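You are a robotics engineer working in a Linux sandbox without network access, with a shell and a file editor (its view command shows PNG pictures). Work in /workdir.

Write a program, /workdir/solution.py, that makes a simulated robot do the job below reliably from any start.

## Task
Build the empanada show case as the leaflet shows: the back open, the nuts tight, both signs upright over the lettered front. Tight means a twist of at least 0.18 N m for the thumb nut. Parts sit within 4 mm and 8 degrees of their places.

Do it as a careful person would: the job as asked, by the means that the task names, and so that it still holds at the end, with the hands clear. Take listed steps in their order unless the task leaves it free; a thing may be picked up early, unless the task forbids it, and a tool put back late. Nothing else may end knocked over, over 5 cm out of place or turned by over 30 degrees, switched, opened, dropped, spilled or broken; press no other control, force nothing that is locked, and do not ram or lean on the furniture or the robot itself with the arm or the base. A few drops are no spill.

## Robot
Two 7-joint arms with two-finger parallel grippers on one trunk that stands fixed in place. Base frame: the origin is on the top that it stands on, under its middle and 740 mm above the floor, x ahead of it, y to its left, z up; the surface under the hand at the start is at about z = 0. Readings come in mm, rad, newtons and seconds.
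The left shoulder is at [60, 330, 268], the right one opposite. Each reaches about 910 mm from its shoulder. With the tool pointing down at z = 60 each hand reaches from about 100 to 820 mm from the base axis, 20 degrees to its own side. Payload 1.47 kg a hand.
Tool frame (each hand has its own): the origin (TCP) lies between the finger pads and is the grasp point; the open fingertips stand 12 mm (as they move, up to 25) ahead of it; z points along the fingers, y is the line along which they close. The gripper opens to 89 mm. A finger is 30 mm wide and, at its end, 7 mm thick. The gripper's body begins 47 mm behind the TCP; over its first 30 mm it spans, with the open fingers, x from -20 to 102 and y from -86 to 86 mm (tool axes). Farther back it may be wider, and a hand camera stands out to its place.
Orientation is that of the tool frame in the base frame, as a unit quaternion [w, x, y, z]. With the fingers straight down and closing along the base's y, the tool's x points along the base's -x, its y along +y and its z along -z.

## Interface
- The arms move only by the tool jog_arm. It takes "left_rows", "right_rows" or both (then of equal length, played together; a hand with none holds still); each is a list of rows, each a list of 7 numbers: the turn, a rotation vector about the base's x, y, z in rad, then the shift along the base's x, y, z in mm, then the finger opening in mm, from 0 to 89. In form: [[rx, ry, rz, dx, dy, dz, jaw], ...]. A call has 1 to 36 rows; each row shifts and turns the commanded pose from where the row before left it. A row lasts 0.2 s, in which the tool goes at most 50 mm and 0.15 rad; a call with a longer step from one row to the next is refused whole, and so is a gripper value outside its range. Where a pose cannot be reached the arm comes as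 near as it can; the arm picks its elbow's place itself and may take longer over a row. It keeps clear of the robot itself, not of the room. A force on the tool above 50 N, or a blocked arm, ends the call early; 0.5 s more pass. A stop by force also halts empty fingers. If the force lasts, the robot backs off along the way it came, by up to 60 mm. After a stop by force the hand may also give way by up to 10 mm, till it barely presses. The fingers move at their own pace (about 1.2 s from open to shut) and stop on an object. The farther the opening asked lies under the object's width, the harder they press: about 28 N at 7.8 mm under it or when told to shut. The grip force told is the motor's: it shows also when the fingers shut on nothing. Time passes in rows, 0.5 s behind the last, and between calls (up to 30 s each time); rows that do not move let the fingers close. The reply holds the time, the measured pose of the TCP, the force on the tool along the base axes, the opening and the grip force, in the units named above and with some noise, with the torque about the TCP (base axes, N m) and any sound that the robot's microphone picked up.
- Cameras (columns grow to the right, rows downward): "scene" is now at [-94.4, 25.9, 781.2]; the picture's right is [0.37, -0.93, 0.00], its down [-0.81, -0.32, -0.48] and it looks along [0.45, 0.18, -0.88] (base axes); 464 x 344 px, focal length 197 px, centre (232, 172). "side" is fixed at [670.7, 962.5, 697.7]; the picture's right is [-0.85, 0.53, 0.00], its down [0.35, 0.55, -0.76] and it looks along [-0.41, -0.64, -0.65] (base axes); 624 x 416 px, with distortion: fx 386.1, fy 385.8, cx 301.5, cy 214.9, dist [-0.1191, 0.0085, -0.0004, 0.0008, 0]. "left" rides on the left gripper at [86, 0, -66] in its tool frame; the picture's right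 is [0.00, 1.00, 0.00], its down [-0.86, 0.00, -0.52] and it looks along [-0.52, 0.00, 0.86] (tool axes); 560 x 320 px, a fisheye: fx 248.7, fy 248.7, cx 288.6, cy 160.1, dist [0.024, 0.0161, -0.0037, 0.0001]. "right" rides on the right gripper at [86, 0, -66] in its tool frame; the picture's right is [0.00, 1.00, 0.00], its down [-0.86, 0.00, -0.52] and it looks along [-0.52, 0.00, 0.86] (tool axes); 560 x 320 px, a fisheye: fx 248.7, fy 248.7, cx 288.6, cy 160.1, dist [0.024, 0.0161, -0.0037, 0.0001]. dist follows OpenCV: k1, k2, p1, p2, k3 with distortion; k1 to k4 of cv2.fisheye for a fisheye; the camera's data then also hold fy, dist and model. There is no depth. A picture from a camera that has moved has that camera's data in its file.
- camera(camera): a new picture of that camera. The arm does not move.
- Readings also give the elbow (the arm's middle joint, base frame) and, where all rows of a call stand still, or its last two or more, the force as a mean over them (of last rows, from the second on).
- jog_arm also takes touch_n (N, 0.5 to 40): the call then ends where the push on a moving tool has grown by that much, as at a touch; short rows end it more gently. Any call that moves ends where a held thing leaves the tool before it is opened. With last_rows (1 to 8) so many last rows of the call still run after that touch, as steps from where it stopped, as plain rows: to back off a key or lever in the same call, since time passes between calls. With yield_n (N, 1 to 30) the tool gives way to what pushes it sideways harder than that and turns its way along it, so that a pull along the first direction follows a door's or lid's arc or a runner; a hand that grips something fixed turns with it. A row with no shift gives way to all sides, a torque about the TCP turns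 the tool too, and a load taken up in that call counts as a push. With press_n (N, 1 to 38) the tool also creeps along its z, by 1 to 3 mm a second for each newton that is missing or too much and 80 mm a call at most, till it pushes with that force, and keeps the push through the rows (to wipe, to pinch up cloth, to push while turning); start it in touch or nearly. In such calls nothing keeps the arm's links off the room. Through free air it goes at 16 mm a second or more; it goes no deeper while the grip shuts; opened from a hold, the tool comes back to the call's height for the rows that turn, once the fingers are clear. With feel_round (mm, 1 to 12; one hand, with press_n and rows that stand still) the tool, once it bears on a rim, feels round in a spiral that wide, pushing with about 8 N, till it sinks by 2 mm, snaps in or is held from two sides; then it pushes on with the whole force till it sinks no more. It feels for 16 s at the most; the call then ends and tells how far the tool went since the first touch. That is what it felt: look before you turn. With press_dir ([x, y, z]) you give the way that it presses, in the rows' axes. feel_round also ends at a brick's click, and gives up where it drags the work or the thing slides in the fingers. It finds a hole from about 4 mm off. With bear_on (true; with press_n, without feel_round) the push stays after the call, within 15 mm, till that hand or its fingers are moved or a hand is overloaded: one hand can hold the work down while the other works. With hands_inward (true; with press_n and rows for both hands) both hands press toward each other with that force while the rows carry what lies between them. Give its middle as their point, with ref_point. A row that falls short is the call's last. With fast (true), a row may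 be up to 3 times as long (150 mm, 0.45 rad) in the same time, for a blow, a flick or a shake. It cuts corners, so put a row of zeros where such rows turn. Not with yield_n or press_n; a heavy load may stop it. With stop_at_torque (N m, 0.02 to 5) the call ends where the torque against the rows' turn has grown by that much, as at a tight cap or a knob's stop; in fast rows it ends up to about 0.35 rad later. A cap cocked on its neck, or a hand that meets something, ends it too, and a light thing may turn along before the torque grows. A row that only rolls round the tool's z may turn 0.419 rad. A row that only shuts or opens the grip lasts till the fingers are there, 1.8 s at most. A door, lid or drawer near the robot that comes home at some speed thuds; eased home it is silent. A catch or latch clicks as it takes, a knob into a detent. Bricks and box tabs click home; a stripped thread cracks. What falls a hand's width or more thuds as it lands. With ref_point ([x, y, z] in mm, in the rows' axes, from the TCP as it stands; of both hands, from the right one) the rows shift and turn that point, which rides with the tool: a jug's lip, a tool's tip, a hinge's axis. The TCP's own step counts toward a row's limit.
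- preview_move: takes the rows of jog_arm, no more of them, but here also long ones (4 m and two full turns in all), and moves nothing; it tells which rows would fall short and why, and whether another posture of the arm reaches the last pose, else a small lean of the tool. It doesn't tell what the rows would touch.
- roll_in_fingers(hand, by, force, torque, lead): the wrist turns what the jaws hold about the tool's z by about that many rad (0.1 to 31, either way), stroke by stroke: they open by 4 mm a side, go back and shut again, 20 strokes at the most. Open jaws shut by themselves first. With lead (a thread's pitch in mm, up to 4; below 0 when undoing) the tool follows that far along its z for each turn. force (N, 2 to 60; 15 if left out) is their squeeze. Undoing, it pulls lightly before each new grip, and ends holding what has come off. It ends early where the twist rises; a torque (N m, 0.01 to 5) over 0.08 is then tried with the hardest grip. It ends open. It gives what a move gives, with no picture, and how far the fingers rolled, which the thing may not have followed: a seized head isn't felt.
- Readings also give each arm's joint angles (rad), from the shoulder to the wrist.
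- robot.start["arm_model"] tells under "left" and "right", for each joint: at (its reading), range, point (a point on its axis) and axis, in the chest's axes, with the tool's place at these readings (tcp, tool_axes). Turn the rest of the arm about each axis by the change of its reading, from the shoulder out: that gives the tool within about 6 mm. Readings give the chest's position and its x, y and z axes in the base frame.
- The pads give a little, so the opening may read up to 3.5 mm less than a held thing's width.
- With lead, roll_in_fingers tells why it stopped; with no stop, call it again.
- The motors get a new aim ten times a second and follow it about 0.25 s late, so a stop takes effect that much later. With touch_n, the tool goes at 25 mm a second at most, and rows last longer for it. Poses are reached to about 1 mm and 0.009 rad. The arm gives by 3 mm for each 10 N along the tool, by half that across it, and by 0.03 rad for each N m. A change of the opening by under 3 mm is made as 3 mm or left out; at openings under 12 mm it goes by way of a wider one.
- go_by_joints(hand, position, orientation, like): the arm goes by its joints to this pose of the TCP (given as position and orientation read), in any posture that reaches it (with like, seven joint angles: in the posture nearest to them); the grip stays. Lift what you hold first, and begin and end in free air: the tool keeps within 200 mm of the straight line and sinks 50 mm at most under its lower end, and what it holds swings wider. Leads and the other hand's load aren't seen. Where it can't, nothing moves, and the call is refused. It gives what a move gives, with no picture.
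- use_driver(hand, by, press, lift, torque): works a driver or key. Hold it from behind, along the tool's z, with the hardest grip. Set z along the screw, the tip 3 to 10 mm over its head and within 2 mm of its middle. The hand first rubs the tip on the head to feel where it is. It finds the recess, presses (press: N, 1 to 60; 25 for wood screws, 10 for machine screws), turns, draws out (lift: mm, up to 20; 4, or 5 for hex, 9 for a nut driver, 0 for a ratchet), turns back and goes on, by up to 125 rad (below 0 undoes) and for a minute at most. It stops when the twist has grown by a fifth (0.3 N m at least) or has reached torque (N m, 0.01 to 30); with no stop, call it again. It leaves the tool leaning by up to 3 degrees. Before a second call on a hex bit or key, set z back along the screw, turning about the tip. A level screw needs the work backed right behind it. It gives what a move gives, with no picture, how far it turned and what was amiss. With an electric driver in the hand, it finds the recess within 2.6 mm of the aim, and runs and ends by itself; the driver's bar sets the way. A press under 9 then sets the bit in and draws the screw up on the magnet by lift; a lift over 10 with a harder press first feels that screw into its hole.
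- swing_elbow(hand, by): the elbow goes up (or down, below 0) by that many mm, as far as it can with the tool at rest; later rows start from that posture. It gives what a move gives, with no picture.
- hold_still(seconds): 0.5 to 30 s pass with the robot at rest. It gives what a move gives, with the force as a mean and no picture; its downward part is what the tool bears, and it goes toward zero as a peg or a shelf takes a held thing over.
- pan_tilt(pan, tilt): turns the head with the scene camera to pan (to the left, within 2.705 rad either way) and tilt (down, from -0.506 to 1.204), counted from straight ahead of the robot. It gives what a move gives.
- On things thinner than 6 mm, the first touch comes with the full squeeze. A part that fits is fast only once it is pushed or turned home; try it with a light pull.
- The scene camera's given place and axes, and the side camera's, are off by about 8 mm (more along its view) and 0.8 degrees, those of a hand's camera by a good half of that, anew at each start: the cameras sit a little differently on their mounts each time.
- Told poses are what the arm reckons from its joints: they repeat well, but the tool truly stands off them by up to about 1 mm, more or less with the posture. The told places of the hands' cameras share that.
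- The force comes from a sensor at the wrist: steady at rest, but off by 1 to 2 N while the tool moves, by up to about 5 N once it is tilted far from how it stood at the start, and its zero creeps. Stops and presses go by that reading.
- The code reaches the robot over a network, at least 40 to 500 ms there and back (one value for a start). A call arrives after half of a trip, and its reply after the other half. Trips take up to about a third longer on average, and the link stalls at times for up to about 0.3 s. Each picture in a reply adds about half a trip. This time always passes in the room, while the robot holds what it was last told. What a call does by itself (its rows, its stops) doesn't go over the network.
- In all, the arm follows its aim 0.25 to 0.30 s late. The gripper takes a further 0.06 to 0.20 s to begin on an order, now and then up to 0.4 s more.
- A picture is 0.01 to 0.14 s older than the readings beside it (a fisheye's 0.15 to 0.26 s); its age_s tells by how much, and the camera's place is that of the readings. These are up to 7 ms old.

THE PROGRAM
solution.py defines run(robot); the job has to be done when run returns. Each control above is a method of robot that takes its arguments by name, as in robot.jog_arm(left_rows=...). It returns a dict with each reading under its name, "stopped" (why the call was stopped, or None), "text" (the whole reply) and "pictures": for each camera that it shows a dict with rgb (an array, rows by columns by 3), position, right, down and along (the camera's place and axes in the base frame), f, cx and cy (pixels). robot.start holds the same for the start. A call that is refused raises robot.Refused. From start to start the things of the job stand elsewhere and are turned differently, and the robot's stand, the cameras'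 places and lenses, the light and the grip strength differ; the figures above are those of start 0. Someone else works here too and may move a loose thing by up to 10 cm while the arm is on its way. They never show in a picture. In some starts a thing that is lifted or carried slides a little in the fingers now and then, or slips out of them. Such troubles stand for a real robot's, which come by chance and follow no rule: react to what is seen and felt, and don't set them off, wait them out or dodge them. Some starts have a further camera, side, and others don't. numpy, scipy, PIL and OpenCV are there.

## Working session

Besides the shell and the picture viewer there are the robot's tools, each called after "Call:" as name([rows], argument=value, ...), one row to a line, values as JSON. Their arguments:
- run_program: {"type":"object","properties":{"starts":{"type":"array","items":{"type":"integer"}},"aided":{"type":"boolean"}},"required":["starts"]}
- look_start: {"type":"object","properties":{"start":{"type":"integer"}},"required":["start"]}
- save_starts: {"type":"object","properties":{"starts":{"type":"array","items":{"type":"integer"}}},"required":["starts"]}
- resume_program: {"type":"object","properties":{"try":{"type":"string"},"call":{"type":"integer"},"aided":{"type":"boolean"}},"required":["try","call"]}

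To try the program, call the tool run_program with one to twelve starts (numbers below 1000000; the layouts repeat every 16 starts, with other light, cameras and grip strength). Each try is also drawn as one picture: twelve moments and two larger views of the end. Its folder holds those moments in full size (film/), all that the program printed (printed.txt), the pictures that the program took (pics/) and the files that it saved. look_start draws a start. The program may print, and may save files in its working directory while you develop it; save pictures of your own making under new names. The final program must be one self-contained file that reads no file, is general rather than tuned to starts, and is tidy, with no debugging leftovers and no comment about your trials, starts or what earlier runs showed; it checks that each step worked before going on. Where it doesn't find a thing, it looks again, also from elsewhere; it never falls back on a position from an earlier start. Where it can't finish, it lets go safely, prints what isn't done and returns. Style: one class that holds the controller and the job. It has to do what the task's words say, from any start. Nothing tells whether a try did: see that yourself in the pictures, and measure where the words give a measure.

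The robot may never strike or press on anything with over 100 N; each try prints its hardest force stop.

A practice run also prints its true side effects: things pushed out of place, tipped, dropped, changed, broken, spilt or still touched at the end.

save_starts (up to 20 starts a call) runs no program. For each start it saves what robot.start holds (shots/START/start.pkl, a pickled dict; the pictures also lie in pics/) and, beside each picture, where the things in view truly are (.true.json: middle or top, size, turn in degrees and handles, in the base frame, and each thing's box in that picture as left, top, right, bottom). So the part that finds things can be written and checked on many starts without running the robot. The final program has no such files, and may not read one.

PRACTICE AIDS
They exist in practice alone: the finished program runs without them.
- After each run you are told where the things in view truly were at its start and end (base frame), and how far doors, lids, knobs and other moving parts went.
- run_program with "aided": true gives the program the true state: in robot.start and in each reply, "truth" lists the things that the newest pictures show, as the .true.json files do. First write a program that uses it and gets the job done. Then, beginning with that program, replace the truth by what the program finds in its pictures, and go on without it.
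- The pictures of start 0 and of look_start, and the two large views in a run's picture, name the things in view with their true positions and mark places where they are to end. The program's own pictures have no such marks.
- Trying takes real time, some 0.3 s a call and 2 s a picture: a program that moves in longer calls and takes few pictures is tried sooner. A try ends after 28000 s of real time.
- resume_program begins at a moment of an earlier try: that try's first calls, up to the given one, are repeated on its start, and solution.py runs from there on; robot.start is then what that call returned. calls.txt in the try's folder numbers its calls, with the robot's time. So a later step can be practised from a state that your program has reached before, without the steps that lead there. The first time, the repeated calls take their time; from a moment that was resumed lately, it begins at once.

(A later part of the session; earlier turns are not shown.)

```bash
cd /workdir && cat src/c_job.py; cat src/dev.py; cat x8.py
```

```text
    # ---------------------------------------------------------------- building

    def bring(self, place, entry):
        """Carries the held thing to just over the entry, the height at which it first meets the case."""
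        kind = self.held.kind
        options = [self.case @ place @ pose(yaw=turn) @ inv(self.hold) for turn in ([0] if kind == 'roof' else turns(kind))]
        place = inv(self.case) @ self.go_over(options, self.opening) @ self.hold
        hover = pose(z=entry + 14 - place[2, 3])
        for close in (False, True)[:1 + (entry + GRASP[kind][0] < CRUISE - 70)]:
            view = self.look()
            self.track_held(view)
            hidden = kind in ('tray', 'roof') or (close and kind == 'tea light')
            if not hidden and not self.track_case([view]):
                self.seek_case([view])
                raise Trouble('the case is not where it was')
            self.move(hover @ self.case @ place @ inv(self.hold))

    def above(self, level):
        """How far the held thing's underside is over a level."""
        return (self.tool() @ self.hold)[2, 3] - level

    def sink(self, level, force, step=3):
        """Lowers the held thing till it touches or is a little under a level; tells whether it got there."""
        if self.above(level) > -4:
            self.touch(pose(z=-self.above(level) - 5) @ self.aim, force, step)
        if self.above(level) > 2.5:  # it may have slid in the fingers
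            self.track_held(self.look())
        return self.above(level) < 2.5

    def enter(self, entry):
        """Lowers the held thing into the mouth of its place, feeling round where it bears on the rim."""
        for radius in (3, 5):
            if self.sink(entry - 5, 3) or self.sink(entry - 5, 6, 2):
                return
            self.feel(radius)
        if not self.sink(entry - 5, 6, 2):
            raise Trouble(f'the {self.held.kind} found no way in')

    def settle(self, level, nudges=()):
        """Lowers the held thing till it stands on its seat, nudging it where it catches."""
        if self.above(level) > 30:
            self.sink(level + 20, 7, 5)
        start = self.aim
        for nudge in (None, *nudges):
            if nudge is not None:
                self.move(pose(z=self.aim[2, 3] + 2 - start[2, 3]) @ start @ nudge)
            if self.sink(level, 6, 2):
                if self.above(level) < -3.5:
                    raise Trouble(f'the {self.held.kind} met no seat')
                return
        raise Trouble(f'the {self.held.kind} would not go home')

    def insert(self, place, entry):
        self.bring(place, entry)
        self.enter(entry)
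        self.settle(place[2, 3])

    def set_light(self, place):
        self.insert(place, DECK + 6)

    def set_tray(self, place):
        self.bring(place, LEDGE + 9)
        self.settle(LEDGE, [pose(x, y, -10) for x, y in ((2.5, 0), (-2.5, 0), (0, 2.5), (0, -2.5))])

    def set_post(self, place):
        """Threads the post on its rod and brings its foot down inside the bracket at the deck's corner."""
        self.bring(place, ROD_TOP)
        self.enter(ROD_TOP)
        x, y, _ = self.aim[:3, :3].T @ self.case[:3, :3] @ -np.sign(place[:3, 3])  # inward, in the tool's axes
        self.settle(DECK, [pose(roll=-lean * y, pitch=lean * x, yaw=turn)
                           for lean, turn in ((0.6, 0), (0.6, 2), (0.6, -2), (1.1, 0), (-0.5, 0))])

    def set_pane(self, place):
        """Dips one corner into its slot, slides it to the slot's back, and levels the pane into the other slot."""
        self.bring(place, EAVES + 10)
        half = SIZE[self.held.kind][0]
        corner = self.aim @ self.hold @ pose(x=half)
        corner[2, 3] = EAVES
        dip = np.degrees(4 / half)

        def posed(along, across, height, dip=dip, swing=0):
            return corner @ pose(along, across, height, yaw=swing) @ pose(pitch=dip) @ pose(x=-half) @ inv(self.hold)

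        def dipped(tool):
            return at(inv(corner) @ tool @ self.hold, [half, 0, 0])

        self.move(posed(4, 8, 30), 10)
        if not self.touch(posed(4, 8, -6), 2, 3):  # down on the post: the pane may have slid in the fingers
            raise Trouble('the pane met no post')
        self.hold = pose(z=dipped(self.tool())[2]) @ self.hold
        self.follow([posed(4, 8, 3), posed(4, 8, 3), posed(-7, 8, 3), posed(-7, 8, 3)])
        self.move(posed(-7, 0, 3, swing=-dip), 4)  # the far end stays beside its rod
        if not self.touch(posed(15, 0, 3, swing=-dip), 2, 1.2):  # along to the rod, which stands in the post's middle
            raise Trouble('the pane met no rod')
        along = dipped(self.tool())[0] - 5.5
        self.move(posed(along, 0, 3, swing=-dip))
        for across in SEARCH:
            self.move(posed(along, across, 3), 10)
            if not self.touch(posed(along, across, -4.5), 2, 2):
                break
        else:
            raise Trouble('the pane found no slot')
        self.touch(posed(along + 5, across, -4.5), 2, 1)
        along = dipped(self.aim)[0] - 0.3
        for swing in np.degrees(np.array(SEARCH) / (2 * half)):
            self.move(posed(along, across, -4.5, dip, swing), 2)
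            self.touch(posed(along, across, -6, 0, swing), 2.5, 1)
            if at(self.tool() @ self.hold, [-half, 0, 0])[2] < EAVES - 3:
                break
        else:
            raise Trouble('the pane found no second slot')
        self.touch(posed(along - 0.7, across, -25, 0, swing), 4, 3)
        self.settle(DECK)

    def set_roof(self, place):
        """Threads the roof on the rods; it may catch once more where their thread ends."""
        self.bring(place, ROD_TOP)
        self.enter(ROD_TOP)
        for turn in (0, 0.4, -0.8):
            if self.sink(EAVES, 6, 2):
                break
            self.move(self.aim @ pose(yaw=turn))
            self.feel(2)
        self.settle(EAVES)

    def set_sign(self, place):
        """Touches the roof with the sign, which may have slid in the fingers, then puts it in its holder."""
        self.bring(place, HOLDER_TOP + 8)
        over = self.aim
        self.move(pose(*15 * self.case[:3, 1]) @ over)
        if not self.touch(pose(z=-self.above(ROOF_TOP) - 6) @ self.aim, 2):
            raise Trouble('the sign met no roof')
        self.hold = pose(z=self.above(ROOF_TOP)) @ self.hold
        self.move(pose(z=HOLDER_TOP - ROOF_TOP + 4) @ self.aim)
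        self.move(pose(z=self.aim[2, 3] - over[2, 3]) @ over, 10)
        self.enter(HOLDER_TOP)
        self.settle(ROOF_TOP)

    def set_nut(self, place):
        self.bring(place, ROD_TOP)
        for radius in (3, 4, 5):
            self.enter(ROD_TOP)
            over = self.aim
            caught = self.touch(over @ pose(y=4), 2.5, 1)  # a nut that is on its rod can't go sideways
            self.move(over)
            if caught:
                return self.screw(place)
            self.feel(radius)
        raise Trouble('the nut found no rod')

    def screw(self, place):
        """Runs the nut down with long strokes of the wrist and a light grip, then tightens it slowly with a firm one."""
        nut, self.held = self.held, None
        grasp, width, _ = GRASP['nut']
        bearing, distance, *_ = self.polar(self.aim @ self.hold)
        height = self.tool()[2, 3]
        twists = np.arange(-165, 166, 5)
        fits = [place[1, 3] < 0 or self.upright(bearing, distance, height, t)[:3, 0] @ self.case[:3, 1] < 0.4 for t in twists]
        span = max((list(run) for fit, run in itertools.groupby(zip(twists, fits), key=lambda pair: pair[1]) if fit), key=len)
        first, last = span[-1][0], span[0][0]

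        def stroke(start, end, level, step=23):
            count = int(abs(end - start) / step) + 1
            return [self.upright(bearing, distance, level, t) for t in np.linspace(start, end, count + 1)[1:]]

        firm, turned = False, 0
        while turned < 12 * 360:
            end = max(last, first - 60) if firm else last
            height = max(ROOF_TOP + grasp + 0.5, height - PITCH * (first - end) / 360)
            turned += first - end
            path = [self.aim, pose(z=9) @ self.aim, *stroke(self.polar(self.aim)[3], first, self.aim[2, 3] + 9)]
            path += [self.upright(bearing, distance, height, first)] * 2
            try:
                self.follow(path, [width + 8] * (len(path) - 1) + [0 if firm else width - 4])
                stopped = not self.follow(stroke(first, end, height, 2.5 if firm else 23), stop_at_torque=TIGHT if firm else 0.1)
            except OutOfReach:
                first, last = first - 10, min(last + 10, first - 70)
                continue
            if not self.gripping():
                raise Trouble('the nut came off its rod')
            if firm and stopped:
                return
            firm = stopped
            if turned > 8 * 360:  # it should be home by now: try it with a light pull
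                self.held = nut
                if not self.touch(pose(z=16) @ self.aim, 4, 1.5):
                    raise Trouble('the nut did not catch its thread')
                self.held = None
        raise Trouble('the nut never came tight')

    def look_across(self, where, turns):
        """A view of a place from the handiest of some directions."""
        self.go_over([where @ pose(z=CRUISE - where[2, 3], yaw=turn) @ pose(x=-70) @ DOWN for turn in turns], self.jaw)
        return self.look()

    def in_place(self, kind, place):
        """Checks in a picture, and if in doubt in a second one, that a part is where it belongs."""
        for across in (False, True)[kind in PANES:]:
            view = self.look_across(self.case @ place, (90, -90)) if across else self.look()
            self.track_case([view])
            where, quality = self.fit(kind, self.case @ place, [view], (3, 3, 0, 0, 0, 0 if kind in ROUND else 2))
            if quality > 0.5 and apart(where, self.case @ place) < 4:
                return True
        return False

    def clear_hand(self):
        """Frees the hand after a mishap, setting down what it still holds."""
        if self.held:
            self.rise()
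            self.set_down()
        self.cruise = CRUISE
        self.grip(self.opening)
        self.rise()

    def attempt(self, kind, place, method):
        self.fetch(kind)
        for _ in range(3):
            try:
                method(place)
                break
            except Trouble as trouble:
                if not self.held:
                    raise
                print(f'{kind}: {trouble}')
                self.rise()
                if kind in PANES:  # it may have turned in the fingers
                    self.regrip()
        else:
            raise Trouble(f'the {kind} would not go in')
        self.release()
        self.built.append(Thing(kind, place))
        if not self.in_place(kind, place):
            print(f'{kind}: it does not show in its place')

    def persist(self, kind, action, *arguments):
        """Tries an action on a kind of thing till it works, taking stock anew after each mishap."""
        self.tried, unsure = [], not self.stock(kind)
        for again in range(6):
            try:
                if again:
                    self.clear_hand()
                if unsure:
                    self.survey(kind)
                return action(*arguments)
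            except (Trouble, self.robot.Refused) as trouble:
                print(f'{kind}: {trouble}')
                unsure = not isinstance(trouble, OutOfReach)
        raise Trouble(f'the {kind} is not in place')

    def build_in(self, kind, place, method):
        """One step of the leaflet."""
        self.persist(kind, self.attempt, kind, place, method)

    def steps(self):
        yield from (('tea light', pose(x, 0, DECK), self.set_light) for x in RINGS)
        yield 'tray', pose(z=LEDGE), self.set_tray
        yield from (('post', pose(x, y, DECK), self.set_post) for x, y in RODS)
        yield from (('short pane', pose(x, 0, DECK, yaw=90), self.set_pane) for x in (-RODS[0][0], RODS[0][0]))
        yield 'long pane', pose(0, RODS[0][1], DECK), self.set_pane
        yield 'roof', pose(z=EAVES), self.set_roof
        yield from (('nut', pose(x, y, ROOF_TOP), self.set_nut) for x, y in RODS)
        yield from ((kind, pose(x, y, ROOF_TOP), self.set_sign) for kind, (x, y) in HOLDERS.items())

    def run(self):
        steps = list(self.steps())
        try:
            self.use('right')
            self.travel(self.upright(-65, 470, CRUISE + 85, 35))
            self.use('left')
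            for kind, place, method in steps:
                self.build_in(kind, place, method)
                if kind == 'tray':
                    with suppress(Trouble):
                        self.persist('nut', self.free_nuts)
                    self.clear_hand()
        except (Trouble, self.robot.Refused) as trouble:
            left = [kind for kind, *_ in steps[len(self.built):]]
            with suppress(Trouble, self.robot.Refused):
                self.clear_hand()
            print(f'Stopped: {trouble}. Not done:', ', '.join(left))
        else:
            print('The show case is built.')


def run(robot):
    Builder(robot).run()


# ======================================================================== development wrapper
import pickle, time, traceback
np.set_printoptions(precision=1, suppress=True, linewidth=250)
WALL = 4500; PROBE = False
NAMES = {'roof': 'show case roof', 'tray': 'warming tray', 'tea light': 'tea light', 'nut': 'thumb nut', 'post': 'slotted post',
         'base': 'show case base', 'black sign': 'black flavour sign', 'yellow sign': 'yellow flavour sign',
         'long pane': 'long pane', 'short pane': 'short pane'}


class Dev(Builder):
    def __init__(s, robot):
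        s.log = open('log.txt', 'w'); s.views = []; s.fits = []; s.truth = []; s.known = {}; s.quiet = 0; s.wall = {}; s.t0 = time.time(); s.drop = None; s.states = []; s.anys = []
        super().__init__(robot)

    def say(s, *a):
        print('%6.1f' % s.reading['time'], *a, file=s.log, flush=True)

    def call(s, control, **k):
        t0 = time.time()
        if t0 - s.t0 > WALL: raise KeyboardInterrupt
        try: r = super().call(control, **k); s.wall[control] = s.wall.get(control, 0) + time.time() - t0
        except s.robot.Refused as e:
            s.say('REFUSED', control, e, k.get('position')); raise
        extra = [l for l in r['text'].split('\n') if not l.startswith(('left_', 'right_', 'chest', 'time', 'head', 'stops so far', 'every row', 'left joints allow', 'right joints allow'))]
        extra = [l.split('; the commanded')[0].replace('the force on the tool changed by as much as was asked', 'TOUCH').replace(' (left hand)', '') for l in extra]
        if r.get('truth') is not None:
            s.truth = r['truth']['things'] if isinstance(r['truth'], dict) else r['truth']
        if control not in ('camera', 'hold_still', 'preview_move') or (extra and control != 'camera'):
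            rows = k.get(s.hand + '_rows', [])
            opts = {a: b for a, b in k.items() if a not in ('left_rows', 'right_rows', 'position', 'orientation', 'like', 'hand')}
            t = s.tool(); p = s.polar(t)
            loc = '' if s.case is None or apart(t, s.case) > 150 else 'case%s' % at(inv(s.case), t[:3, 3])[:2]
            s.say('  ', control[:4], len(rows) or '', opts or '', t[:3, 3], loc, 'tw%.0f' % p[3], 'j3 %.2f' % s.read('joint angles')[2], *([s.read('joint angles')] if 'out of reach' in r['text'] else []), 'w', s.read('width'),
                  'F', np.array(s.read('ft_force')), 'T', s.read('torque'), *extra)
        return r

    def look(s):
        v = super().look(); v.index = len(s.views)
        cv2.imwrite('v%03d.png' % v.index, v.lens['rgb'][:, :, ::-1])
        s.views.append(dict(lens={k: x for k, x in v.lens.items() if k != 'rgb'}, tool=v.tool, width=s.read('width'), truth=s.truth, time=s.reading['time'],
                            held=s.held and (s.held.kind, s.hold)))
        if s.held:
            k = s.held.kind; T = [t for t in s.truth if t['name'] == NAMES[k]]
            h = max(b[4] for b in bulk(k)) / 2; c = at(v.tool @ s.hold, [0, 0, h])
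            if T:
                t = min(T, key=lambda t: norm(np.array(t['centre']) - c))
                s.say('   truth in hand', (np.array(t['centre']) - c) @ v.tool[:3, :3], 'tilt', t['tilt'])
        return v

    def fit(s, kind, guess, views, doubt, frame=None):
        w, q = super().fit(kind, guess, views, doubt, frame)
        if s.quiet: return w, q
        held = bool(s.held and kind == s.held.kind and doubt[2])
        parts = kind; kind = kind if isinstance(kind, str) else 'base' if guess is s.case else kind[0][0]; kind = ('long pane' if abs(parts[0][1][0, 3]) < 1 else 'short pane') if kind == 'pane rack' and len(parts) == 1 else kind
        s.fits.append(dict(parts=parts, kind=kind, guess=guess, views=[v.index for v in views], doubt=doubt, frame=frame, held=held, where=w, q=q, mount=s.mount, white=s.white))
        f = guess if frame is None else frame
        d = difference(inv(f) @ guess, inv(f) @ w)
        if len(views) == 1 or kind in RACKS or kind == 'base' or kind.endswith('pane'): s.say(' fit#%d' % (len(s.fits) - 1), kind, 'v%d' % views[-1].index, 'q%.2f' % q, w[:2, 3], 'd', d[np.flatnonzero(doubt)], 'HELD' if held else s.versus(kind, w, views))
        return w, q

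    def versus(s, kind, w, views):
        T = [t for v in views for t in s.views[v.index]['truth'] if t['name'] == NAMES.get(kind)]
        if not T: return ''
        c = at(w, [0, 0, max(b[4] for b in bulk(kind)) / 2 if kind != 'base' else 0])
        t = min(T, key=lambda t: norm(t['centre'] - c)); m = 15 if kind in ROUND else 90
        return 'vs truth %s %.1f z%.0f tilt %s/%.0f' % (c - t['centre'], 0 if kind in ROUND else (heading(w) - t['yaw'] + m / 2) % m - m / 2, t['foot_top_z'][0], t['tilt'], np.degrees(np.arccos(np.clip(w[2, 2], -1, 1))))

    def fit_any(s, kind, rough, views):
        s.quiet += 1; w, q = super().fit_any(kind, rough, views); s.quiet -= 1
        s.fits.append(dict(parts=kind, kind=kind, guess=rough, views=[v.index for v in views], doubt=None, frame=None, held=False, where=w, q=q, mount=s.mount, white=s.white))
        s.anys.append((q, len(s.fits) - 1, w, views)); return w, q

    def rummage(s, kind, views, area, count, spacing):
        t0 = time.time(); r = super().rummage(kind, views, area, count, spacing)
        s.states.append(dict(kind=kind, views=[v.index for v in views], area=area, loose=[Thing(t.kind, t.where, t.slot) for t in s.loose], built=list(s.built), case=s.case, mount=s.mount, white=s.white))
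        s.say(' rummage#%d' % (len(s.states) - 1), kind, 'v%d+%d' % (views[0].index, len(views)) if views else 'NO VIEWS', '%.0fs' % (time.time() - t0), *[middle(kind, w)[:3, 3] for w in r[:3]]); return r

    def seek(s, kind, place):
        s.say(' seek', kind, place[:3, 3]); s.anys = []; super().seek(kind, place)
        for q, k, w, views in sorted(s.anys, key=lambda a: -a[0])[:2]: s.say('  any#%d' % k, 'q%.2f' % q, middle(kind, w)[:3, 3], s.versus(kind, w, views))
        for t in s.stock(kind):
            if not t.slot: s.say('  stock', kind, middle(kind, t.where)[:3, 3], 'z axis', t.where[:3, 2], s.versus(kind, t.where, s.anys[0][3]) if s.anys else '')

    def go_over(s, tools, opening, ignore=None, lift=0):
        t = super().go_over(tools, opening, ignore, lift)
        s.say(' chose', t[:3, 3], 'slant %.0f twist %.0f room %.0f berth %.0f strain %.0f' % (slant(t), s.polar(t)[3], s.room(at(t, hand_points(opening)), ignore), s.berth(at(t, hand_points(opening))).min(), s.strain(t))); return t

    def follow(s, path, jaws=None, **o):
        """Practice drop: opens the fingers after s.drop rows of a carry."""
        if s.held and s.drop is not None and not o:
            if s.drop < len(path):
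                k, s.drop = s.drop, None; w = s.width
                path = (list(path) + [path[-1]] * 4)[:k + 4]; s.say('DROP', s.held.kind, path[k][:3, 3])
                held, s.held = s.held, None
                super().follow(path, [s.jaw] * k + [min(89, w + 5)] * 4); s.held = held; s.grip(max(0, w - 9))
                return True
            s.drop -= len(path)
        return super().follow(path, jaws, **o)

    def layout(s):
        T = s.robot.start.get('truth') or []; T = T['things'] if isinstance(T, dict) else T
        L = [(400, 195), (408, 194), (390, 235), (374, 225), (388, 212), (413, 204), (376, 225), (392, 220), (414, 203), (399, 227), (390, 171), (358, 229), (404, 237), (369, 212), (396, 210), (399, 220)]
        return [int(norm(np.add(L, 0.5) - t['centre'][:2], axis=1).argmin()) for t in T if t['name'] == 'show case base'][0]

    def spot(s, kind, *a, **k):
        r = super().spot(kind, *a, **k); s.say(' spot', kind, *['%.2f%s' % (q, w[:2, 3]) for q, w in r]); return r

    def build_in(s, kind, place, method):
        s.say('=====', kind, place[:2, 3])
        try: super().build_in(kind, place, method)
        except Exception as e:
            print('GAVE UP', kind, '' if isinstance(e, Trouble) else traceback.format_exc(limit=-2)[-400:]); s.drop = None
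            with suppress(Exception): s.clear_hand()

    def survey(s, wanted):
        n = len(s.views); s.say(' survey', wanted, 'v%d' % n); super().survey(wanted); seen = {}
        for v in s.views[n:]:
            for t in v['truth']: seen[t['name'], tuple(t['centre'])] = t
        for t in seen.values():
            if t['tilt'] > 3 and t['name'] in NAMES.values(): s.say('TILTED', t['name'], t['centre'], 'case', at(inv(s.case), t['centre']), t['tilt'], t['foot_top_z'])
        if len(s.built): s.say(' stock', *['%s%s%s' % (t.kind, '*' * bool(t.astray), '' if t.slot else t.where[:2, 3].round()) for t in s.loose if t.kind not in RACKS])

    def take(s, thing):
        s.say(' take', thing.kind, thing.where[:3, 3], 'slant %.0f' % slant(thing.where), thing.slot or ''); super().take(thing)

    def screw(s, place):
        super().screw(place); s.call('hold_still', seconds=1); s.say('TORQUE', s.read('torque')[2], 'grip', s.read('gripper_force'))
        if PROBE:
            for _ in range(2): s.follow([s.aim @ pose(yaw=2.5 * k) for k in range(1, 7)]); s.say('SLIP', s.read('torque')[2])

    def scoop(s, thing):
        s.say(' scoop', thing.kind, thing.where[:3, 3], 'slant %.0f' % slant(thing.where)); super().scoop(thing)

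    def stand(s, slot=None):
        s.say(' stand', s.held.kind, slot or ''); super().stand(slot)

    def steps(s):
        only = ONLY(s.layout()) if callable(ONLY) else ONLY
        return [step for k, step in enumerate(super().steps()) if only is None or k in only]


def run(robot):
    global print
    d = Dev(robot); plain = print
    def print(*a, **k):
        if 'file' not in k: d.say('PRINT', *a)
        plain(*a, **k)
    try: d.run()
    except KeyboardInterrupt: print('WALL')
    except Exception: print(traceback.format_exc(limit=-2)[-400:])
    d.say('END', 'wall %.0f' % (time.time() - d.t0), {k: int(v) for k, v in d.wall.items()}); plain('built', len(d.built)); plain('end', d.reading['time'], [t.kind for t in d.built][-1:])
    flat = lambda things: [(t.kind, t.where, t.slot) for t in things]
    pickle.dump((d.views, d.fits), open('log.pkl', 'wb')); pickle.dump([dict(x, loose=flat(x['loose']), built=flat(x['built'])) for x in d.states], open('states.pkl', 'wb'))
WALL = 2300; PROBE = True
def job(s):
    s.use('right'); s.travel(s.upright(-65, 470, CRUISE + 85, 35)); s.use('left')
    steps = list(Builder.steps(s)); n = s.layout(); rng = np.random.default_rng(n + 200)
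    def go(k, drop=None):
        if s.reading['time'] > 900: return
        s.drop = drop; s.build_in(*steps[k]); s.drop = None
    def late(kind, z, dx=0):
        """practice drop near the case"""
        def bring(place, entry):
            del s.bring
            options = [s.case @ place @ pose(yaw=turn) @ inv(s.hold) for turn in ([0] if kind == 'roof' else turns(kind))]
            s.go_over(options, s.opening); s.move(s.case @ pose(0, -dx) @ inv(s.case) @ pose(z=z) @ s.aim); s.drop = 0; s.follow([s.aim]); s.drop = None
        s.bring = bring
    if n in (3, 7):
        s.survey('nut'); s.persist('nut', s.free_nuts); s.clear_hand()
    if n in (3, 7, 1):
        if n == 1: s.survey('nut')
        for kind in ('nut', 'nut', 'tea light'):
            nut = min(s.stock(kind), key=lambda t: s.cramped(t.where, t) + 1000 * getattr(t, 'done', 0)); nut.done = 1; s.tried = []
            nut.where = flipped(kind, nut.where); plain = Dev.track_loose
            s.say('=== turning a', kind, 'over')
            Dev.track_loose = lambda s, thing, close: plain(s, thing, False) if slant(thing.where) > 20 else s.look()
            try:
                for _ in range(2): s.take(nut); s.set_down()
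                Dev.track_loose = plain
                if kind == 'tea light': s.look_round(nut.where); nut.where = flipped(kind, nut.where)
                s.say('=== and back'); others = [t for t in s.stock(kind) if t is not nut]; keep = s.stock
                s.stock = lambda k: [nut] if k == kind else Builder.stock(s, k)
                s.fetch(kind); del s.stock; s.set_down(); s.look()
            except Trouble as e:
                print('TROUBLE', e); s.__dict__.pop('stock', 0); s.clear_hand()
            Dev.track_loose = plain
    elif n in (0, 4):
        late('tray', 0, {0: 0, 4: 60}[n]); go(2)
        for k in (3, 4, 5, 6): go(k)
        late('roof', -40, {0: 0, 4: 50}[n]); go(10)
    elif n in (8,):
        late('tray', 0, 100); go(2); late('roof', 0, 130); go(10)
    elif n in (2, 6, 10):
        for k in (3, 4, 5, 6, 10, 11, 14, 12): go(k)
    else:
        for k in (3, 4, 5, 6): go(k)
        go(7, int(rng.integers(6, 26))); go(8, int(rng.integers(6, 30))); go(9, int(rng.integers(6, 30)))
Dev.run = job
```

```bash
cd /workdir && cat src/c_find.py; cat lg
```

```text
    # ---------------------------------------------------------------- keeping track of things

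    def look(self):
        self.call('hold_still', seconds=0.5)
        return self.develop(self.call('camera', camera=self.hand)['pictures'][self.hand], self.tool(), self.read('width'))

    def look_round(self, place):
        """Views of a place from all the sides that the arm gets to with ease."""
        self.grip(89)
        views = []
        for twist in range(-154, 155, 44):
            tools = [self.upright(*self.polar(place)[:2], CRUISE + 10, twist) @ pose(x=away) for away in (160, 110, 60, 0)]
            tools = [tool for tool in tools if self.strain(tool) < 30 and self.berth(at(tool, hand_points(89))).min() > 20]
            with suppress(OutOfReach):
                for tool in tools[:1]:
                    self.travel(tool)
                    views.append(self.look())
        return views

    def has(self, kind):
        return [thing for thing in self.built if thing.kind == kind]

    def stock(self, kind):
        return [thing for thing in self.loose if thing.kind == kind]

    def missing(self, kind):
        return COUNT.get(kind, 1) - len(self.has(kind)) - len(self.stock(kind))

    def calibrate(self, views):
        """Finds the base, with its front towards the robot, and measures the camera's mount on it."""
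        score, base = self.spot('base', views, [])[0]
        if score < 0.4:
            raise Trouble('the base is not in sight')
        base = base @ pose(yaw=180 * (base[:2, 1] @ base[:2, 3] < 0))
        for turn in (90, 0, -90, 180):
            tool = base @ pose(z=CRUISE - 30, yaw=turn) @ pose(x=-60) @ DOWN
            self.travel(tool)
            views = views + [self.look()]
        self.case = self.align_camera(views, base)

    def survey(self, wanted):
        """Looks over the whole table and takes stock, with a closer search if a wanted thing has gone astray."""
        views = []
        for x, y, yaw in SURVEY:
            self.travel(pose(x, y, CRUISE + 55, yaw=yaw) @ pose(pitch=12) @ DOWN)
            views.append(self.look())
        if self.case is None:
            self.calibrate(views)
        elif not self.track_case(views):
            self.seek_case(views)
        before, self.loose = self.loose, []
        for kind in ('roof', *RACKS, 'tray', *ROUND):
            self.identify(kind, views, [thing for thing in before if thing.kind == kind and not thing.astray])
        for rack in [thing for thing in self.loose if thing.kind in RACKS]:
            self.check_slots(rack, views, before)
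        self.loose += [thing for thing in before if thing.astray and thing.kind != wanted]
        for thing in before:
            if thing.astray and thing.kind == wanted:
                self.seek(wanted, thing.where)
        if self.missing(wanted) > 0:
            for rough in self.rummage(wanted, views, TABLE, 2, 100):
                if self.missing(wanted) > 0:
                    self.seek(wanted, middle(wanted, rough))

    def identify(self, kind, views, known):
        """Adds the things of a kind that stand on the table to the stock: found by colour, borne out by their edges."""
        doubt = (8, 8, 0, 0, 0, 0 if kind in ROUND else 4)
        fits = [self.fit(kind, thing.where, views, doubt) for thing in known]
        self.loose += [Thing(kind, where) for where, quality in fits if quality > 0.6]
        count = self.missing(kind)
        if count < 1:
            return
        taken = [('base', self.case)] + [(thing.kind, thing.where) for thing in self.loose]
        parts = [(kind, pose())] + [(part, pose(x, y, SIZE[kind][2])) for part, x, y in RACKS.get(kind, [])]
        found = []
        for score, rough in self.spot(kind, views, taken, count + 2):
            options = [rough @ pose(yaw=turn) for turn in (turns(kind) if kind in RACKS else [0])]
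            if known and kind in RACKS:
                options = [nearest(options, known[0].where)]
            where, quality = max((self.fit(parts, option, views, doubt) for option in options), key=lambda fit: fit[1])
            if score + quality > 0.8:
                found.append((score + quality, where))
        self.loose += [Thing(kind, where) for _, where in sorted(found, key=lambda pair: -pair[0])[:count]]
        if kind in RACKS and not found:
            self.loose += known  # something may cover it

    def check_slots(self, rack, views, before):
        """Adds the parts in a rack to the stock. Glass hardly shows from above, so a pane counts till it is taken."""
        for kind, x, y in RACKS[rack.kind]:
            slot, where = (rack.kind, x, y), rack.where @ pose(x, y, SIZE[rack.kind][2])
            if kind in PANES:
                there = any(thing.slot == slot for thing in before) or all(thing.kind != rack.kind for thing in before)
            else:
                where, quality = self.fit(kind, where, views, (2, 2, 0, 0, 0, 1))
                there = quality > 0.55
            if there:
                self.loose.append(Thing(kind, where, slot))

    def seek(self, kind, place):
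        """Looks closely round a place for things of a kind, however they lie, and puts them in the stock."""
        views = self.look_round(place)
        doubtful = [thing for thing in self.stock(kind) if not thing.slot and apart(thing.where, place) < 160
                    and self.fit(kind, thing.where, views, (2, 2, 0, 0, 0, 0))[1] < 0.85]
        self.loose = [thing for thing in self.loose if all(thing is not other for other in doubtful)]
        while self.missing(kind) > 0:
            roughs = self.rummage(kind, views, place[:2, 3] + [[-190], [190]], 8, 15)
            fits = sorted((self.fit_any(kind, rough, views) for rough in roughs), key=lambda fit: -fit[1])
            fits = [self.fit_any(kind, where, views) for where, _ in fits[:4]]
            where, quality = max((fit for fit in fits if self.vacant(kind, fit[0])), key=lambda fit: fit[1], default=(None, 0))
            if quality < (0.45 if kind in PANES else 0.62):
                break
            if kind in SIGNS and self.upside_down(where, views):
                where = flipped(kind, where)
            self.loose.append(Thing(kind, rested(kind, where)))

    def vacant(self, kind, where):
        """Tells whether a thing could be at a pose without being inside another or one that is already known."""
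        centre = middle(kind, where)[None, :3, 3]
        return self.room(centre) > -3 and self.gaps(centre, self.fellows(kind))[0] > 5

    def fit_any(self, kind, rough, views):
        """The exact pose of a thing that may lie in any way, and the share of its edges that bear it out."""
        if rough[2, 2] < 0:
            rough = flipped(kind, rough)
        if kind in ROUND:
            options, tilt, twist = [rough, pose(*middle(kind, rough)[:3, 3] - [0, 0, halves(kind)[2]])], 15, 0
        else:
            twists, twist = {'post': ((0, 22, 45, 67), 11), 'roof': ((0, 180), 4)}.get(kind, ((0,), 4))
            options, tilt = [rough @ pose(yaw=turn) for turn in twists], 4
        fits = [self.fit(kind, option, views, (5, 5, 5, tilt, tilt, twist), middle(kind, option)) for option in options]
        where = max(fits, key=lambda fit: fit[1])[0]
        return self.fit(kind, where, views, (3, 3, 14 if kind == 'post' else 3, tilt / 2, tilt / 2, twist), middle(kind, where))

    def upside_down(self, sign, views):
        """Tells whether the lettering, which belongs in the upper half of a sign, is in the lower half of its pose."""
        votes = 0
        for view in views:
            eye = at(inv(sign), view.told[:3, 3])
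            face = np.copysign(3, eye[1])
            pixels = self.project(view, at(sign, [block((-22, face, low), (22, face, low + 8), 1) for low in (11, 25)]))
            if self.sample(view.free, pixels).all():
                lower, upper = self.sample(view.rgb, pixels).std(1).sum(1)
                votes += (eye[1] / norm(eye)) ** 2 * (lower - upper) / (lower + upper + 5)
        return votes > 0

    def landmarks(self):
        """The parts of the case that show where it stands, as far as it is built."""
        tips = [('rod tip', pose(x, y)) for x, y in RODS]
        if self.has('roof'):
            nuts = [('nut', nut.where) for nut in self.has('nut')]
            return [('roof', pose(z=EAVES))] + nuts + tips[len(nuts):]
        rods = [('rod', place) for _, place in tips if all(apart(place, post.where) > 1 for post in self.has('post'))]
        rings = [] if self.has('tray') else [('ring', pose(x, 0, DECK)) for x in RINGS]
        return [('base', pose())] + tips + rods + rings

    def track_case(self, views):
        """Follows small shifts of the case; tells whether it is still there."""
        where, quality = self.fit(self.landmarks(), self.case, views, (3, 3, 0, 0, 0, 1))
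        if quality > 0.4:
            self.case = where
        return quality > 0.4

    def seek_case(self, views):
        kind, height = ('roof', EAVES) if self.has('roof') else ('base', 0)
        _, rough = self.spot(kind, views, [], floor=height)[0]
        rough = rough @ pose(z=-height, yaw=180 * (rough[:2, 0] @ self.case[:2, 0] < 0))
        where, quality = self.fit(self.landmarks(), rough, views, (8, 8, 0, 0, 0, 4))
        if quality < 0.4:
            raise Trouble('the case is not in sight')
        self.case = where

    def track_loose(self, thing, close):
        """Takes a new look at a thing on the table.

        A thin one in a rack is placed with the help of the rack. From close by, a nut shows which way up it lies.
        """
        kind, where, views = thing.kind, thing.where, [self.look()]
        parts = [] if kind in PANES else [(kind, pose())]
        if thing.slot and kind != 'post':
            rack, x, y = thing.slot
            parts.append((rack, pose(-x, -y, -SIZE[rack][2])))
        doubt, frame = (7, 7, 0, 0, 0, 0 if kind in ROUND and slant(where) < 5 else 4), pose(*middle(kind, where)[:3, 3])
        fit = self.fit(parts, where, views, doubt, frame)
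        if close and kind == 'nut' and abs(frame[2, 3] - halves(kind)[2]) < 0.1:
            other, quality = self.fit(parts, flipped(kind, where), views, doubt, frame)
            fit = (other, quality) if quality > fit[1] + 0.05 else fit
        if fit[1] < 0.35:
            raise Trouble(f'the {kind} is not where it was')
        thing.where = fit[0]

    def track_held(self, view):
        """Measures how far the held thing has slid down in the fingers, then masks it out of the view."""
        kind = self.held.kind
        if kind not in PANES + SIGNS:
            doubt = (4, 0, 10, 0, 3, 0) if kind in ('tray', 'roof') else (0, 0, 10, 0, 0, 0)
            fits = [self.fit(kind, view.tool @ self.hold @ pose(z=-slide), [view], doubt) for slide in (4, 18, 30)]
            where, quality = max(fits, key=lambda fit: fit[1] - abs((inv(self.hold) @ inv(view.tool) @ fit[0])[2, 3]) / 300)
            if quality > 0.4:
                self.hold = inv(view.tool) @ where
        self.mask_held(view, kind, self.hold)

    def mask_held(self, view, kind, hold):
        half_x, half_y, height = np.add(SIZE[kind], 1)
        self.hide(view, at(view.tool @ hold, block((-half_x, -half_y, 0), (half_x, half_y, height), 10)))
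#!/bin/bash
sed -E -e 's/left joints allow a turn about the tool.s z of: \[[^]]*\]//; s/  */ /g; s/\[ /[/g; s/j3 [-0-9.]* //; s/\{.touch_n.: ([0-9.]*)\}/t\1/; s/stopped in row/stop/; s/, /,/g; s/jog_ //' "$@" | grep -v -E "fit#[0-9]* [a-z]* rack| spot "
```

```bash
cd /workdir && cat src/b_see.py
```

```text
    # ---------------------------------------------------------------- pictures

    def develop(self, picture, tool, opening):
        """Turns a picture into a view: white balanced, with the fingers masked out."""
        axes = Rotation.from_matrix(np.array([picture[k] for k in ('right', 'down', 'along')], float).T)
        view = SimpleNamespace(told=pose(*picture['position']), tool=tool, lens=picture, tints=None)
        view.told[:3, :3] = axes.as_matrix()
        rgb = picture['rgb'].astype(np.float32)
        rows, columns = np.indices(rgb.shape[:2])
        view.free = (np.hypot(columns - picture['cx'], rows - picture['cy']) < 1.08 * picture['f']).astype(np.uint8)
        view.free[:3] = view.free[-3:] = view.free[:, :3] = view.free[:, -3:] = 0
        tip, gap = fingertip(opening) + 1, opening / 2 - 1
        for side in (1, -1):
            for depths, thickness in (((tip - 16, tip), 10), ((tip - 45, tip - 10), 18), ((-60, tip - 38), 46)):
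                self.hide(view, at(tool, block((-17, gap, depths[0]), (17, gap + thickness, depths[1]), 9) * [1, side, 1]))
        if self.white is None:
            pixels = rgb[view.free > 0][::7]
            level = pixels.max(1)
            self.white = np.median(pixels[(level > np.median(level)) & (pixels.min(1) > 0.65 * level)], 0)
        view.rgb = rgb * (160 / self.white).astype(np.float32)
        return view

    def hide(self, view, points):
        hull = cv2.convexHull(np.round(self.project(view, points)).astype(np.int32))
        cv2.fillConvexPoly(view.free, hull, 0)

    def project(self, view, points):
        camera = view.told @ self.mount
        local = (points - camera[:3, 3]) @ camera[:3, :3]
        radius = np.hypot(local[..., 0], local[..., 1]) + 1e-9
        angle, lens = np.arctan2(radius, local[..., 2]), view.lens
        scale = angle * np.polyval([*lens['dist'][::-1], 1], angle ** 2) / radius
        return local[..., :2] * scale[..., None] * [lens['f'], lens['fy']] + [lens['cx'], lens['cy']]

    @staticmethod
    def sample(image, pixels):
        return cv2.remap(image, pixels.astype(np.float32), None, cv2.INTER_LINEAR)

    @staticmethod
    def tints(view):
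        """How much each pixel looks like each of the things' colours, from 0 to 1."""
        if view.tints is None:
            r, g, b = np.log(cv2.GaussianBlur(view.rgb, (0, 0), 0.7) + 10).transpose(2, 0, 1)
            warm, hue, light = ramp(r - b, 0.14, 0.34), r - 2 * g + b, np.exp(g) / 170
            red, yellow = ramp(hue, 0.4, 0.6), ramp(r - b, 0.08, 0.25) * ramp(hue, -0.08, -0.25)
            lines = cv2.Canny(np.uint8(np.clip(70 * g - 150, 0, 255)), 12, 20, L2gradient=True) * view.free / np.float32(255)
            streak = cv2.morphologyEx(r - g, cv2.MORPH_TOPHAT, np.ones((7, 7)))
            view.tints = {'warm': warm, 'red': red, 'yellow': yellow, 'wood': warm * (1 - red) * (1 - yellow), 'ring': g,
                          'dark': (1 - warm) * ramp(light, 0.75, 0.5), 'black': (1 - warm) * ramp(light, 0.55, 0.35),
                          'cream': ramp(g - b, 0, 0.05), 'trim': ramp(streak, 0.04, 0.16) * ramp(hue, 0.05, 0.2),
                          'ribbed': ramp(cv2.GaussianBlur(lines, (0, 0), 3), 0.15, 0.25) * ramp(r - b, 0.5, 0.3)}
        return view.tints

    # ---------------------------------------------------------------- finding things roughly

    def chart(self, views, names, plan, height, weight=0.05):
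        """Tints on a level plane, averaged over the views that show each spot."""
        points = np.dstack([plan, np.full(plan.shape[:2], height)])
        totals = dict.fromkeys(names, 0)
        for view in views:
            pixels, sight = self.project(view, points), view.told[:3, 3] - points
            seen = self.sample(view.free, pixels) * sight[..., 2] ** 2 / (sight ** 2).sum(2)
            weight += seen
            for name in names:
                value = self.sample(self.tints(view)[name], pixels)
                if name == 'ring':  # the edges' strength and doubled direction
                    slope = cv2.Sobel(value, -1, 1, 0) + 1j * cv2.Sobel(value, -1, 0, 1)
                    value = slope ** 2 / (abs(slope) ** 2 + 0.02)
                totals[name] += seen * value
        return {name: total / weight for name, total in totals.items()}

    def spot(self, kind, views, taken, count=1, area=TABLE, floor=0):
        """The best places for a kind of thing in an area, as (score, pose), outside the taken things."""
        cell = 1.5 if kind in ROUND else 4
        plan = np.dstack(np.meshgrid(*(np.arange(low, high, cell) for low, high in zip(*area))))
        rows, layers = stencil(kind), []
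        charts = {height: self.chart(views, {row[0] for row in rows if row[1] == height}, plan, floor + height)
                  for height in {row[1] for row in rows}}
        for tint, height, weight, points in rows:
            chart, points = charts[height][tint], points @ [1, 1j] / cell
            if tint == 'ring':
                doubled = weight * points ** 2 / abs(points) ** 2
                layers += [(chart.real, doubled.real, points), (chart.imag, doubled.imag, points)]
            else:
                layers.append((chart, np.full(len(points), weight), points))
        half = int(max(abs(points).max() for _, _, points in layers)) + 2
        size = 2 * half + 1
        best, best_yaw = np.full(plan.shape[:2], -1.0), np.zeros(plan.shape[:2])
        for yaw in [0] if kind in ROUND else range(0, 360 if kind == 'roof' else 180, 4):
            score = 0
            for chart, weights, points in layers:
                turned = np.round(points * np.exp(1j * np.radians(yaw)) + half * (1 + 1j))
                kernel = np.bincount((turned.imag * size + turned.real).astype(int), weights, size ** 2) / len(points)
                score += cv2.filter2D(np.float32(chart), -1, kernel.reshape(size, size), borderType=cv2.BORDER_CONSTANT)
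            best_yaw[score > best], best = yaw, np.maximum(best, score)
        found = []
        while len(found) < count:
            for other, where in taken:
                local = (plan - where[:2, 3]) @ where[:2, :2]
                best[(abs(local) < np.add(SIZE[other][:2], 0.6 * SIZE[kind][1])).all(2)] = -1
            index = np.unravel_index(best.argmax(), best.shape)
            found.append((best[index], pose(*plan[index], floor, yaw=best_yaw[index])))
            taken = [(kind, found[-1][1])]
        return found

    def rummage(self, kind, views, area, count, spacing):
        """The best poses for one more thing of a kind that may lie in any way in an area."""
        if kind == 'tea light':  # it has the table's colour, but its rim shows
            guesses = [guess for floor in range(0, LEDGE + 12, 7) for guess in self.spot(kind, views, self.fellows(kind), 2, area, floor)]
        else:
            guesses = self.match_cloud(kind, views, area)
        found = []
        for _, where in sorted(guesses, key=lambda guess: -guess[0]):
            if len(found) < count and all(norm((middle(kind, where) - middle(kind, other))[:3, 3]) > spacing for other in found):
                found.append(where)
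        return found

    def match_cloud(self, kind, views, area):
        """Poses at which the views agree on the tint of a thing, as (score, pose): drawn at random, then bettered."""
        tint, inside, around = cloud(kind)
        cell, floor, chance = 3, -15, np.random.default_rng(0)
        plan = np.dstack(np.meshgrid(*(np.arange(low, high, cell) for low, high in zip(*area)), indexing='ij'))
        space = np.dstack([np.float32(self.chart(views, [tint], plan, height, 1.0)[tint]) for height in range(floor, 280, cell)])
        origin = np.r_[area[0], floor]
        space = np.pad(gaussian_filter(space ** 2, 0.8), (0, 1))
        cells = np.argwhere(space > 0.03)
        if not len(cells):
            return []
        places = np.float32(origin + cell * cells)
        known = (self.gaps(places, self.things()) < 0) | (self.gaps(places, self.fellows(kind)) < 7) | (self.berth(places) < 0)
        spaces = np.array([space, space])  # for the points inside and around
        spaces[0][tuple(cells[known].T)] = -0.1
        points, layer = np.vstack([inside, around]) / cell, np.repeat([0, 1], [len(inside), len(around)])
        weights = np.array([1 / len(inside), -1 / len(around)])[layer]

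        def rate(middles, turnings):
            axes = turnings.as_matrix()
            index = np.clip(np.round(middles[:, :, None] + axes @ points.T), -1, np.array(space.shape)[:, None] - 1)
            foot = floor + cell * middles[:, 2] - abs(axes[:, 2]) @ halves(kind)
            return spaces[(layer, *index.astype(int).transpose(1, 0, 2))] @ weights + np.minimum(foot + 2, 0) / 100

        odds = np.float64(space[tuple(cells.T)]) ** 2 * ~known + 1e-9
        turnings = Rotation.random(60000, random_state=0)
        middles = chance.choice(cells, 60000, p=odds / odds.sum()) - turnings.apply(chance.choice(inside, 60000) / cell)
        scores = np.concatenate([rate(middles[k:k + 3000], turnings[k:k + 3000]) for k in range(0, 60000, 3000)])
        for keep in np.geomspace(3000, 300, 60 if kind in ROUND else 300).astype(int):
            best = np.argsort(-scores)[:keep]
            middles, turnings, scores = middles[best], turnings[best], scores[best]
            step = np.exp(chance.uniform(-1.5, 1.5, (keep, 1)))
            shifted = middles + step * chance.normal(0, 0.6, (keep, 3))
            turned = turnings * Rotation.from_rotvec(step * chance.normal(0, 0.05, (keep, 3)))
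            rated = rate(shifted, turned)
            gain = rated > scores
            middles[gain], turnings[gain], scores[gain] = shifted[gain], turned[gain], rated[gain]
        return [(score, pose(*origin + cell * centre, *turn) @ pose(z=-halves(kind)[2]))
                for score, centre, turn in zip(scores, middles, turnings.as_rotvec(degrees=True))]

    # ---------------------------------------------------------------- fitting edges

    def probe(self, view, parts, where, reach):
        """The edges of a thing in a view, with the contrast found along each one's normal.

        The thing is given by its kind, or as a list of (kind, pose) of its parts.
        """
        eye = (view.told @ self.mount)[:3, 3]
        edges = np.vstack([moved(place, outline(kind, at(inv(where @ place), eye), slant(where) > 20))
                           for kind, place in ([(parts, pose())] if isinstance(parts, str) else parts)])
        points = at(where, edges[:, :3])
        pixels = self.project(view, points)
        along = self.project(view, at(where, edges[:, :3] + 0.3 * edges[:, 3:6])) - pixels
        along /= norm(along, axis=1)[:, None] + 1e-9
        normal = along[:, ::-1] * [1, -1]
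        steps = np.arange(-2 * reach - 2, 2 * reach + 3) / 2
        path = pixels[:, None] + steps[:, None] * normal[:, None]
        colour = sum(self.sample(view.rgb, path + k * along[:, None]) for k in (-1, 0, 1)) / 3
        slope = (colour[:, 4:] + colour[:, 3:-1] - colour[:, 1:-3] - colour[:, :-4]) / 3
        contrast = np.where(edges[:, 6:].any(1)[:, None], np.einsum('ijk,ik->ij', slope, edges[:, 6:]),
                            norm(slope, axis=2) / 1.7) * self.sample(view.free, path[:, 2:-2])
        seen = self.sample(view.free, pixels[None])[0] > 0
        return SimpleNamespace(view=view, points=points[seen], pixels=pixels[seen], normal=normal[seen],
                               contrast=contrast[seen], steps=steps[2:-2])

    @staticmethod
    def peaks(probe):
        """For each edge, the offset in pixels to the clearest contrast near it, and whether there is one."""
        value, steps = probe.contrast, probe.steps
        crest = (value[:, 1:-1] >= value[:, :-2]) & (value[:, 1:-1] >= value[:, 2:])
        index = (value[:, 1:-1] * crest * np.exp(-0.6 * (steps[1:-1] / steps[-1]) ** 2)).argmax(1) + 1
        before, top, after = (value[np.arange(len(value)), index + k] for k in (-1, 0, 1))
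        offset = steps[index] + 0.25 * np.clip((before - after) / np.minimum(before - 2 * top + after, -1e-6), -1, 1)
        return offset, (top >= np.maximum(before, after)) & (top > 3)

    def slopes(self, probe, moves):
        """How far each edge shifts along its normal, in pixels, under each of some small moves."""
        return np.array([((self.project(probe.view, at(move, probe.points)) - probe.pixels) * probe.normal).sum(1)
                         for move in moves]).T

    @staticmethod
    def solve(slopes, offsets, stiffness, drift):
        """A least-squares step that gives little weight to stray edges; stiffness holds back the drift."""
        step = np.zeros(slopes.shape[1])
        for spread in (1.5, 0.8, 0.5, 0.5):
            weighted = slopes.T / (1 + ((offsets - slopes @ step) / spread) ** 2)
            step = np.linalg.solve(weighted @ slopes + np.diag(stiffness), weighted @ offsets - stiffness * drift)
        return step

    def fit(self, parts, guess, views, doubt, frame=None):
        """Refines a pose that may be off by doubt (x, y, z, roll, pitch, yaw in the frame's axes).

        Returns the pose and the share of the visible edges that the pictures bear out.
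        """
        frame = guess if frame is None else frame
        free = np.flatnonzero(doubt)
        axes, doubt, change = np.eye(6)[free], np.array(doubt, float)[free], np.zeros(len(free))
        moves = [frame @ pose(*axis / 10) @ inv(frame) for axis in axes]
        for search in (1, 0.25, 0, 0, 0):
            where = frame @ pose(*change @ axes) @ inv(frame) @ guess
            probes = [self.probe(view, parts, where, 40 if search else 2) for view in views]
            if sum(len(probe.points) for probe in probes) < 12:
                return guess, 0.0
            slopes = 10 * np.vstack([self.slopes(probe, moves) for probe in probes])
            if search:
                pixels = search * doubt * np.percentile(abs(slopes), 90, axis=0)
                counts = np.clip(np.ceil(pixels / 0.8), 1, 11 if len(free) < 4 else 3).astype(int)
                trials = block(-counts, counts, 1) * search * doubt / counts
                trials = trials[np.random.default_rng(0).permutation(len(trials))[:15000]]
                value = np.vstack([probe.contrast for probe in probes]).clip(0)
                value = cv2.GaussianBlur(value / (value + 10), (21, 1), max(0.5, (pixels / counts).max()))
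                cells = np.clip(2 * trials @ slopes.T + 80.5, 0, 160).astype(int)
                score = value[np.arange(len(value)), cells].mean(1)
                change += trials[(score - 0.01 * norm((change + trials) / doubt, axis=1)).argmax()]
            else:
                offsets, found = map(np.concatenate, zip(*map(self.peaks, probes)))
                change += self.solve(slopes[found], offsets[found], 1 / doubt ** 2, change)
        return frame @ pose(*change @ axes) @ inv(frame) @ guess, np.mean(found & (abs(offsets) < 1))

    def align_camera(self, views, base):
        """Finds how the hand's camera sits on its mount from views all round the base; returns the base's pose."""
        small = [pose(*axis / 10) for axis in np.eye(6)]
        drift = np.zeros(9 + 3 * len(views))
        stiffness = np.r_[np.full(9, 0.01), np.full(3 * len(views), 10.0)]
        wobble = drift[9:].reshape(-1, 3)  # the arm stands a little differently in each view
        for reach in (9, 7, 5, 3, 2, 2, 2):
            rows, offsets = [], []
            for k, view in enumerate(views):
                probe = self.probe(view, self.landmarks(), pose(*wobble[k]) @ base, reach)
                offset, found = self.peaks(probe)
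                camera = view.told @ self.mount
                row = np.zeros((len(offset), len(drift)))
                row[:, :6] = self.slopes(probe, [camera @ inv(move) @ inv(camera) for move in small])
                row[:, 6:9] = self.slopes(probe, [base @ small[i] @ inv(base) for i in (0, 1, 5)])
                row[:, 9 + 3 * k:12 + 3 * k] = self.slopes(probe, small[:3])
                rows.append(10 * row[found])
                offsets.append(offset[found])
            step = self.solve(np.vstack(rows), np.concatenate(offsets), stiffness, drift)
            drift += step
            self.mount = self.mount @ pose(*step[:6])
            base = base @ pose(step[6], step[7], yaw=step[8])
        return base
```

```bash
cd /workdir && grep -h -E "TORQUE|SLIP|=====" runs/033_start82/log.txt runs/033_start86/log.txt | cut -c1-120; echo; grep -E "PRINT|chose|take|=====|stock|survey" runs/033_start83/log.txt | cut -c1-200 | head -40
```

```text
   4.0 ===== post [102. -62.]
 141.0 ===== post [102.  62.]
 184.4 ===== post [-102.   62.]
 231.1 ===== post [-102.  -62.]
 328.6 ===== roof [0. 0.]
 393.5 ===== nut [102. -62.]
 574.1 TORQUE 0.03 grip 23.0
 576.1 SLIP 0.22
 578.2 SLIP 0.06
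 584.0 ===== nut [-102.  -62.]
 759.9 TORQUE 0.03 grip 23.0
 762.0 SLIP 0.23
 764.1 SLIP 0.1
 770.0 ===== nut [102.  62.]
1002.9 TORQUE 0.01 grip 23.0
1004.9 SLIP 0.2
1007.0 SLIP 0.09
   3.5 ===== post [102. -62.]
 124.6 ===== post [102.  62.]
 164.2 ===== post [-102.   62.]
 202.1 ===== post [-102.  -62.]
 281.1 ===== roof [0. 0.]
 315.6 ===== nut [102. -62.]
 492.3 TORQUE -0.02 grip 27.9
 494.1 SLIP 0.18
 495.9 SLIP 0.16
 500.6 ===== nut [-102.  -62.]
 673.5 TORQUE -0.02 grip 28.2
 675.3 SLIP 0.26
 677.1 SLIP 0.06
 681.9 ===== nut [102.  62.]
 871.9 TORQUE -0.03 grip 27.5
 873.7 SLIP 0.23
 875.5 SLIP 0.12

   3.6  survey nut v0
  62.4  take nut [159.8 191.5   0. ] slant 0 
  98.5  chose [159.3 189.6  30.8] slant 22 twist 130 room 13 berth 58 strain 0
 117.1  chose [238.7 144.8  31. ] slant 22 twist 76 room 24 berth 92 strain 0
 127.9  take nut [207.9 314.1   0. ] slant 0 
 143.6  chose [212.4 306.3  31.1] slant 28 twist -51 room 5 berth 35 strain 0
 163.1  chose [ 307.5 -146.1   31.3] slant 28 twist 93 room 7 berth 159 strain 0
 173.8  take nut [157.5 322.5   0. ] slant 0 
 185.8 PRINT nut: the hand finds no way to the nut
 198.4  take nut [157.5 322.5   0. ] slant 0 
 210.5 PRINT nut: the hand finds no way to the nut
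 223.2  take nut [157.5 322.5   0. ] slant 0 
 232.6 PRINT nut: the hand finds no way to the nut
 245.3  take nut [157.5 322.5   0. ] slant 0 
 256.6 PRINT nut: the hand finds no way to the nut
 269.3  take nut [157.5 322.5   0. ] slant 0 
 279.1 PRINT nut: the hand finds no way to the nut
 291.7  take nut [157.5 322.5   0. ] slant 0 
 300.8 PRINT nut: the hand finds no way to the nut
 300.8 PRINT Traceback (most recent call last):
    s.survey('nut'); s.persist('nut', s.free_nuts); s.clear_hand()
```

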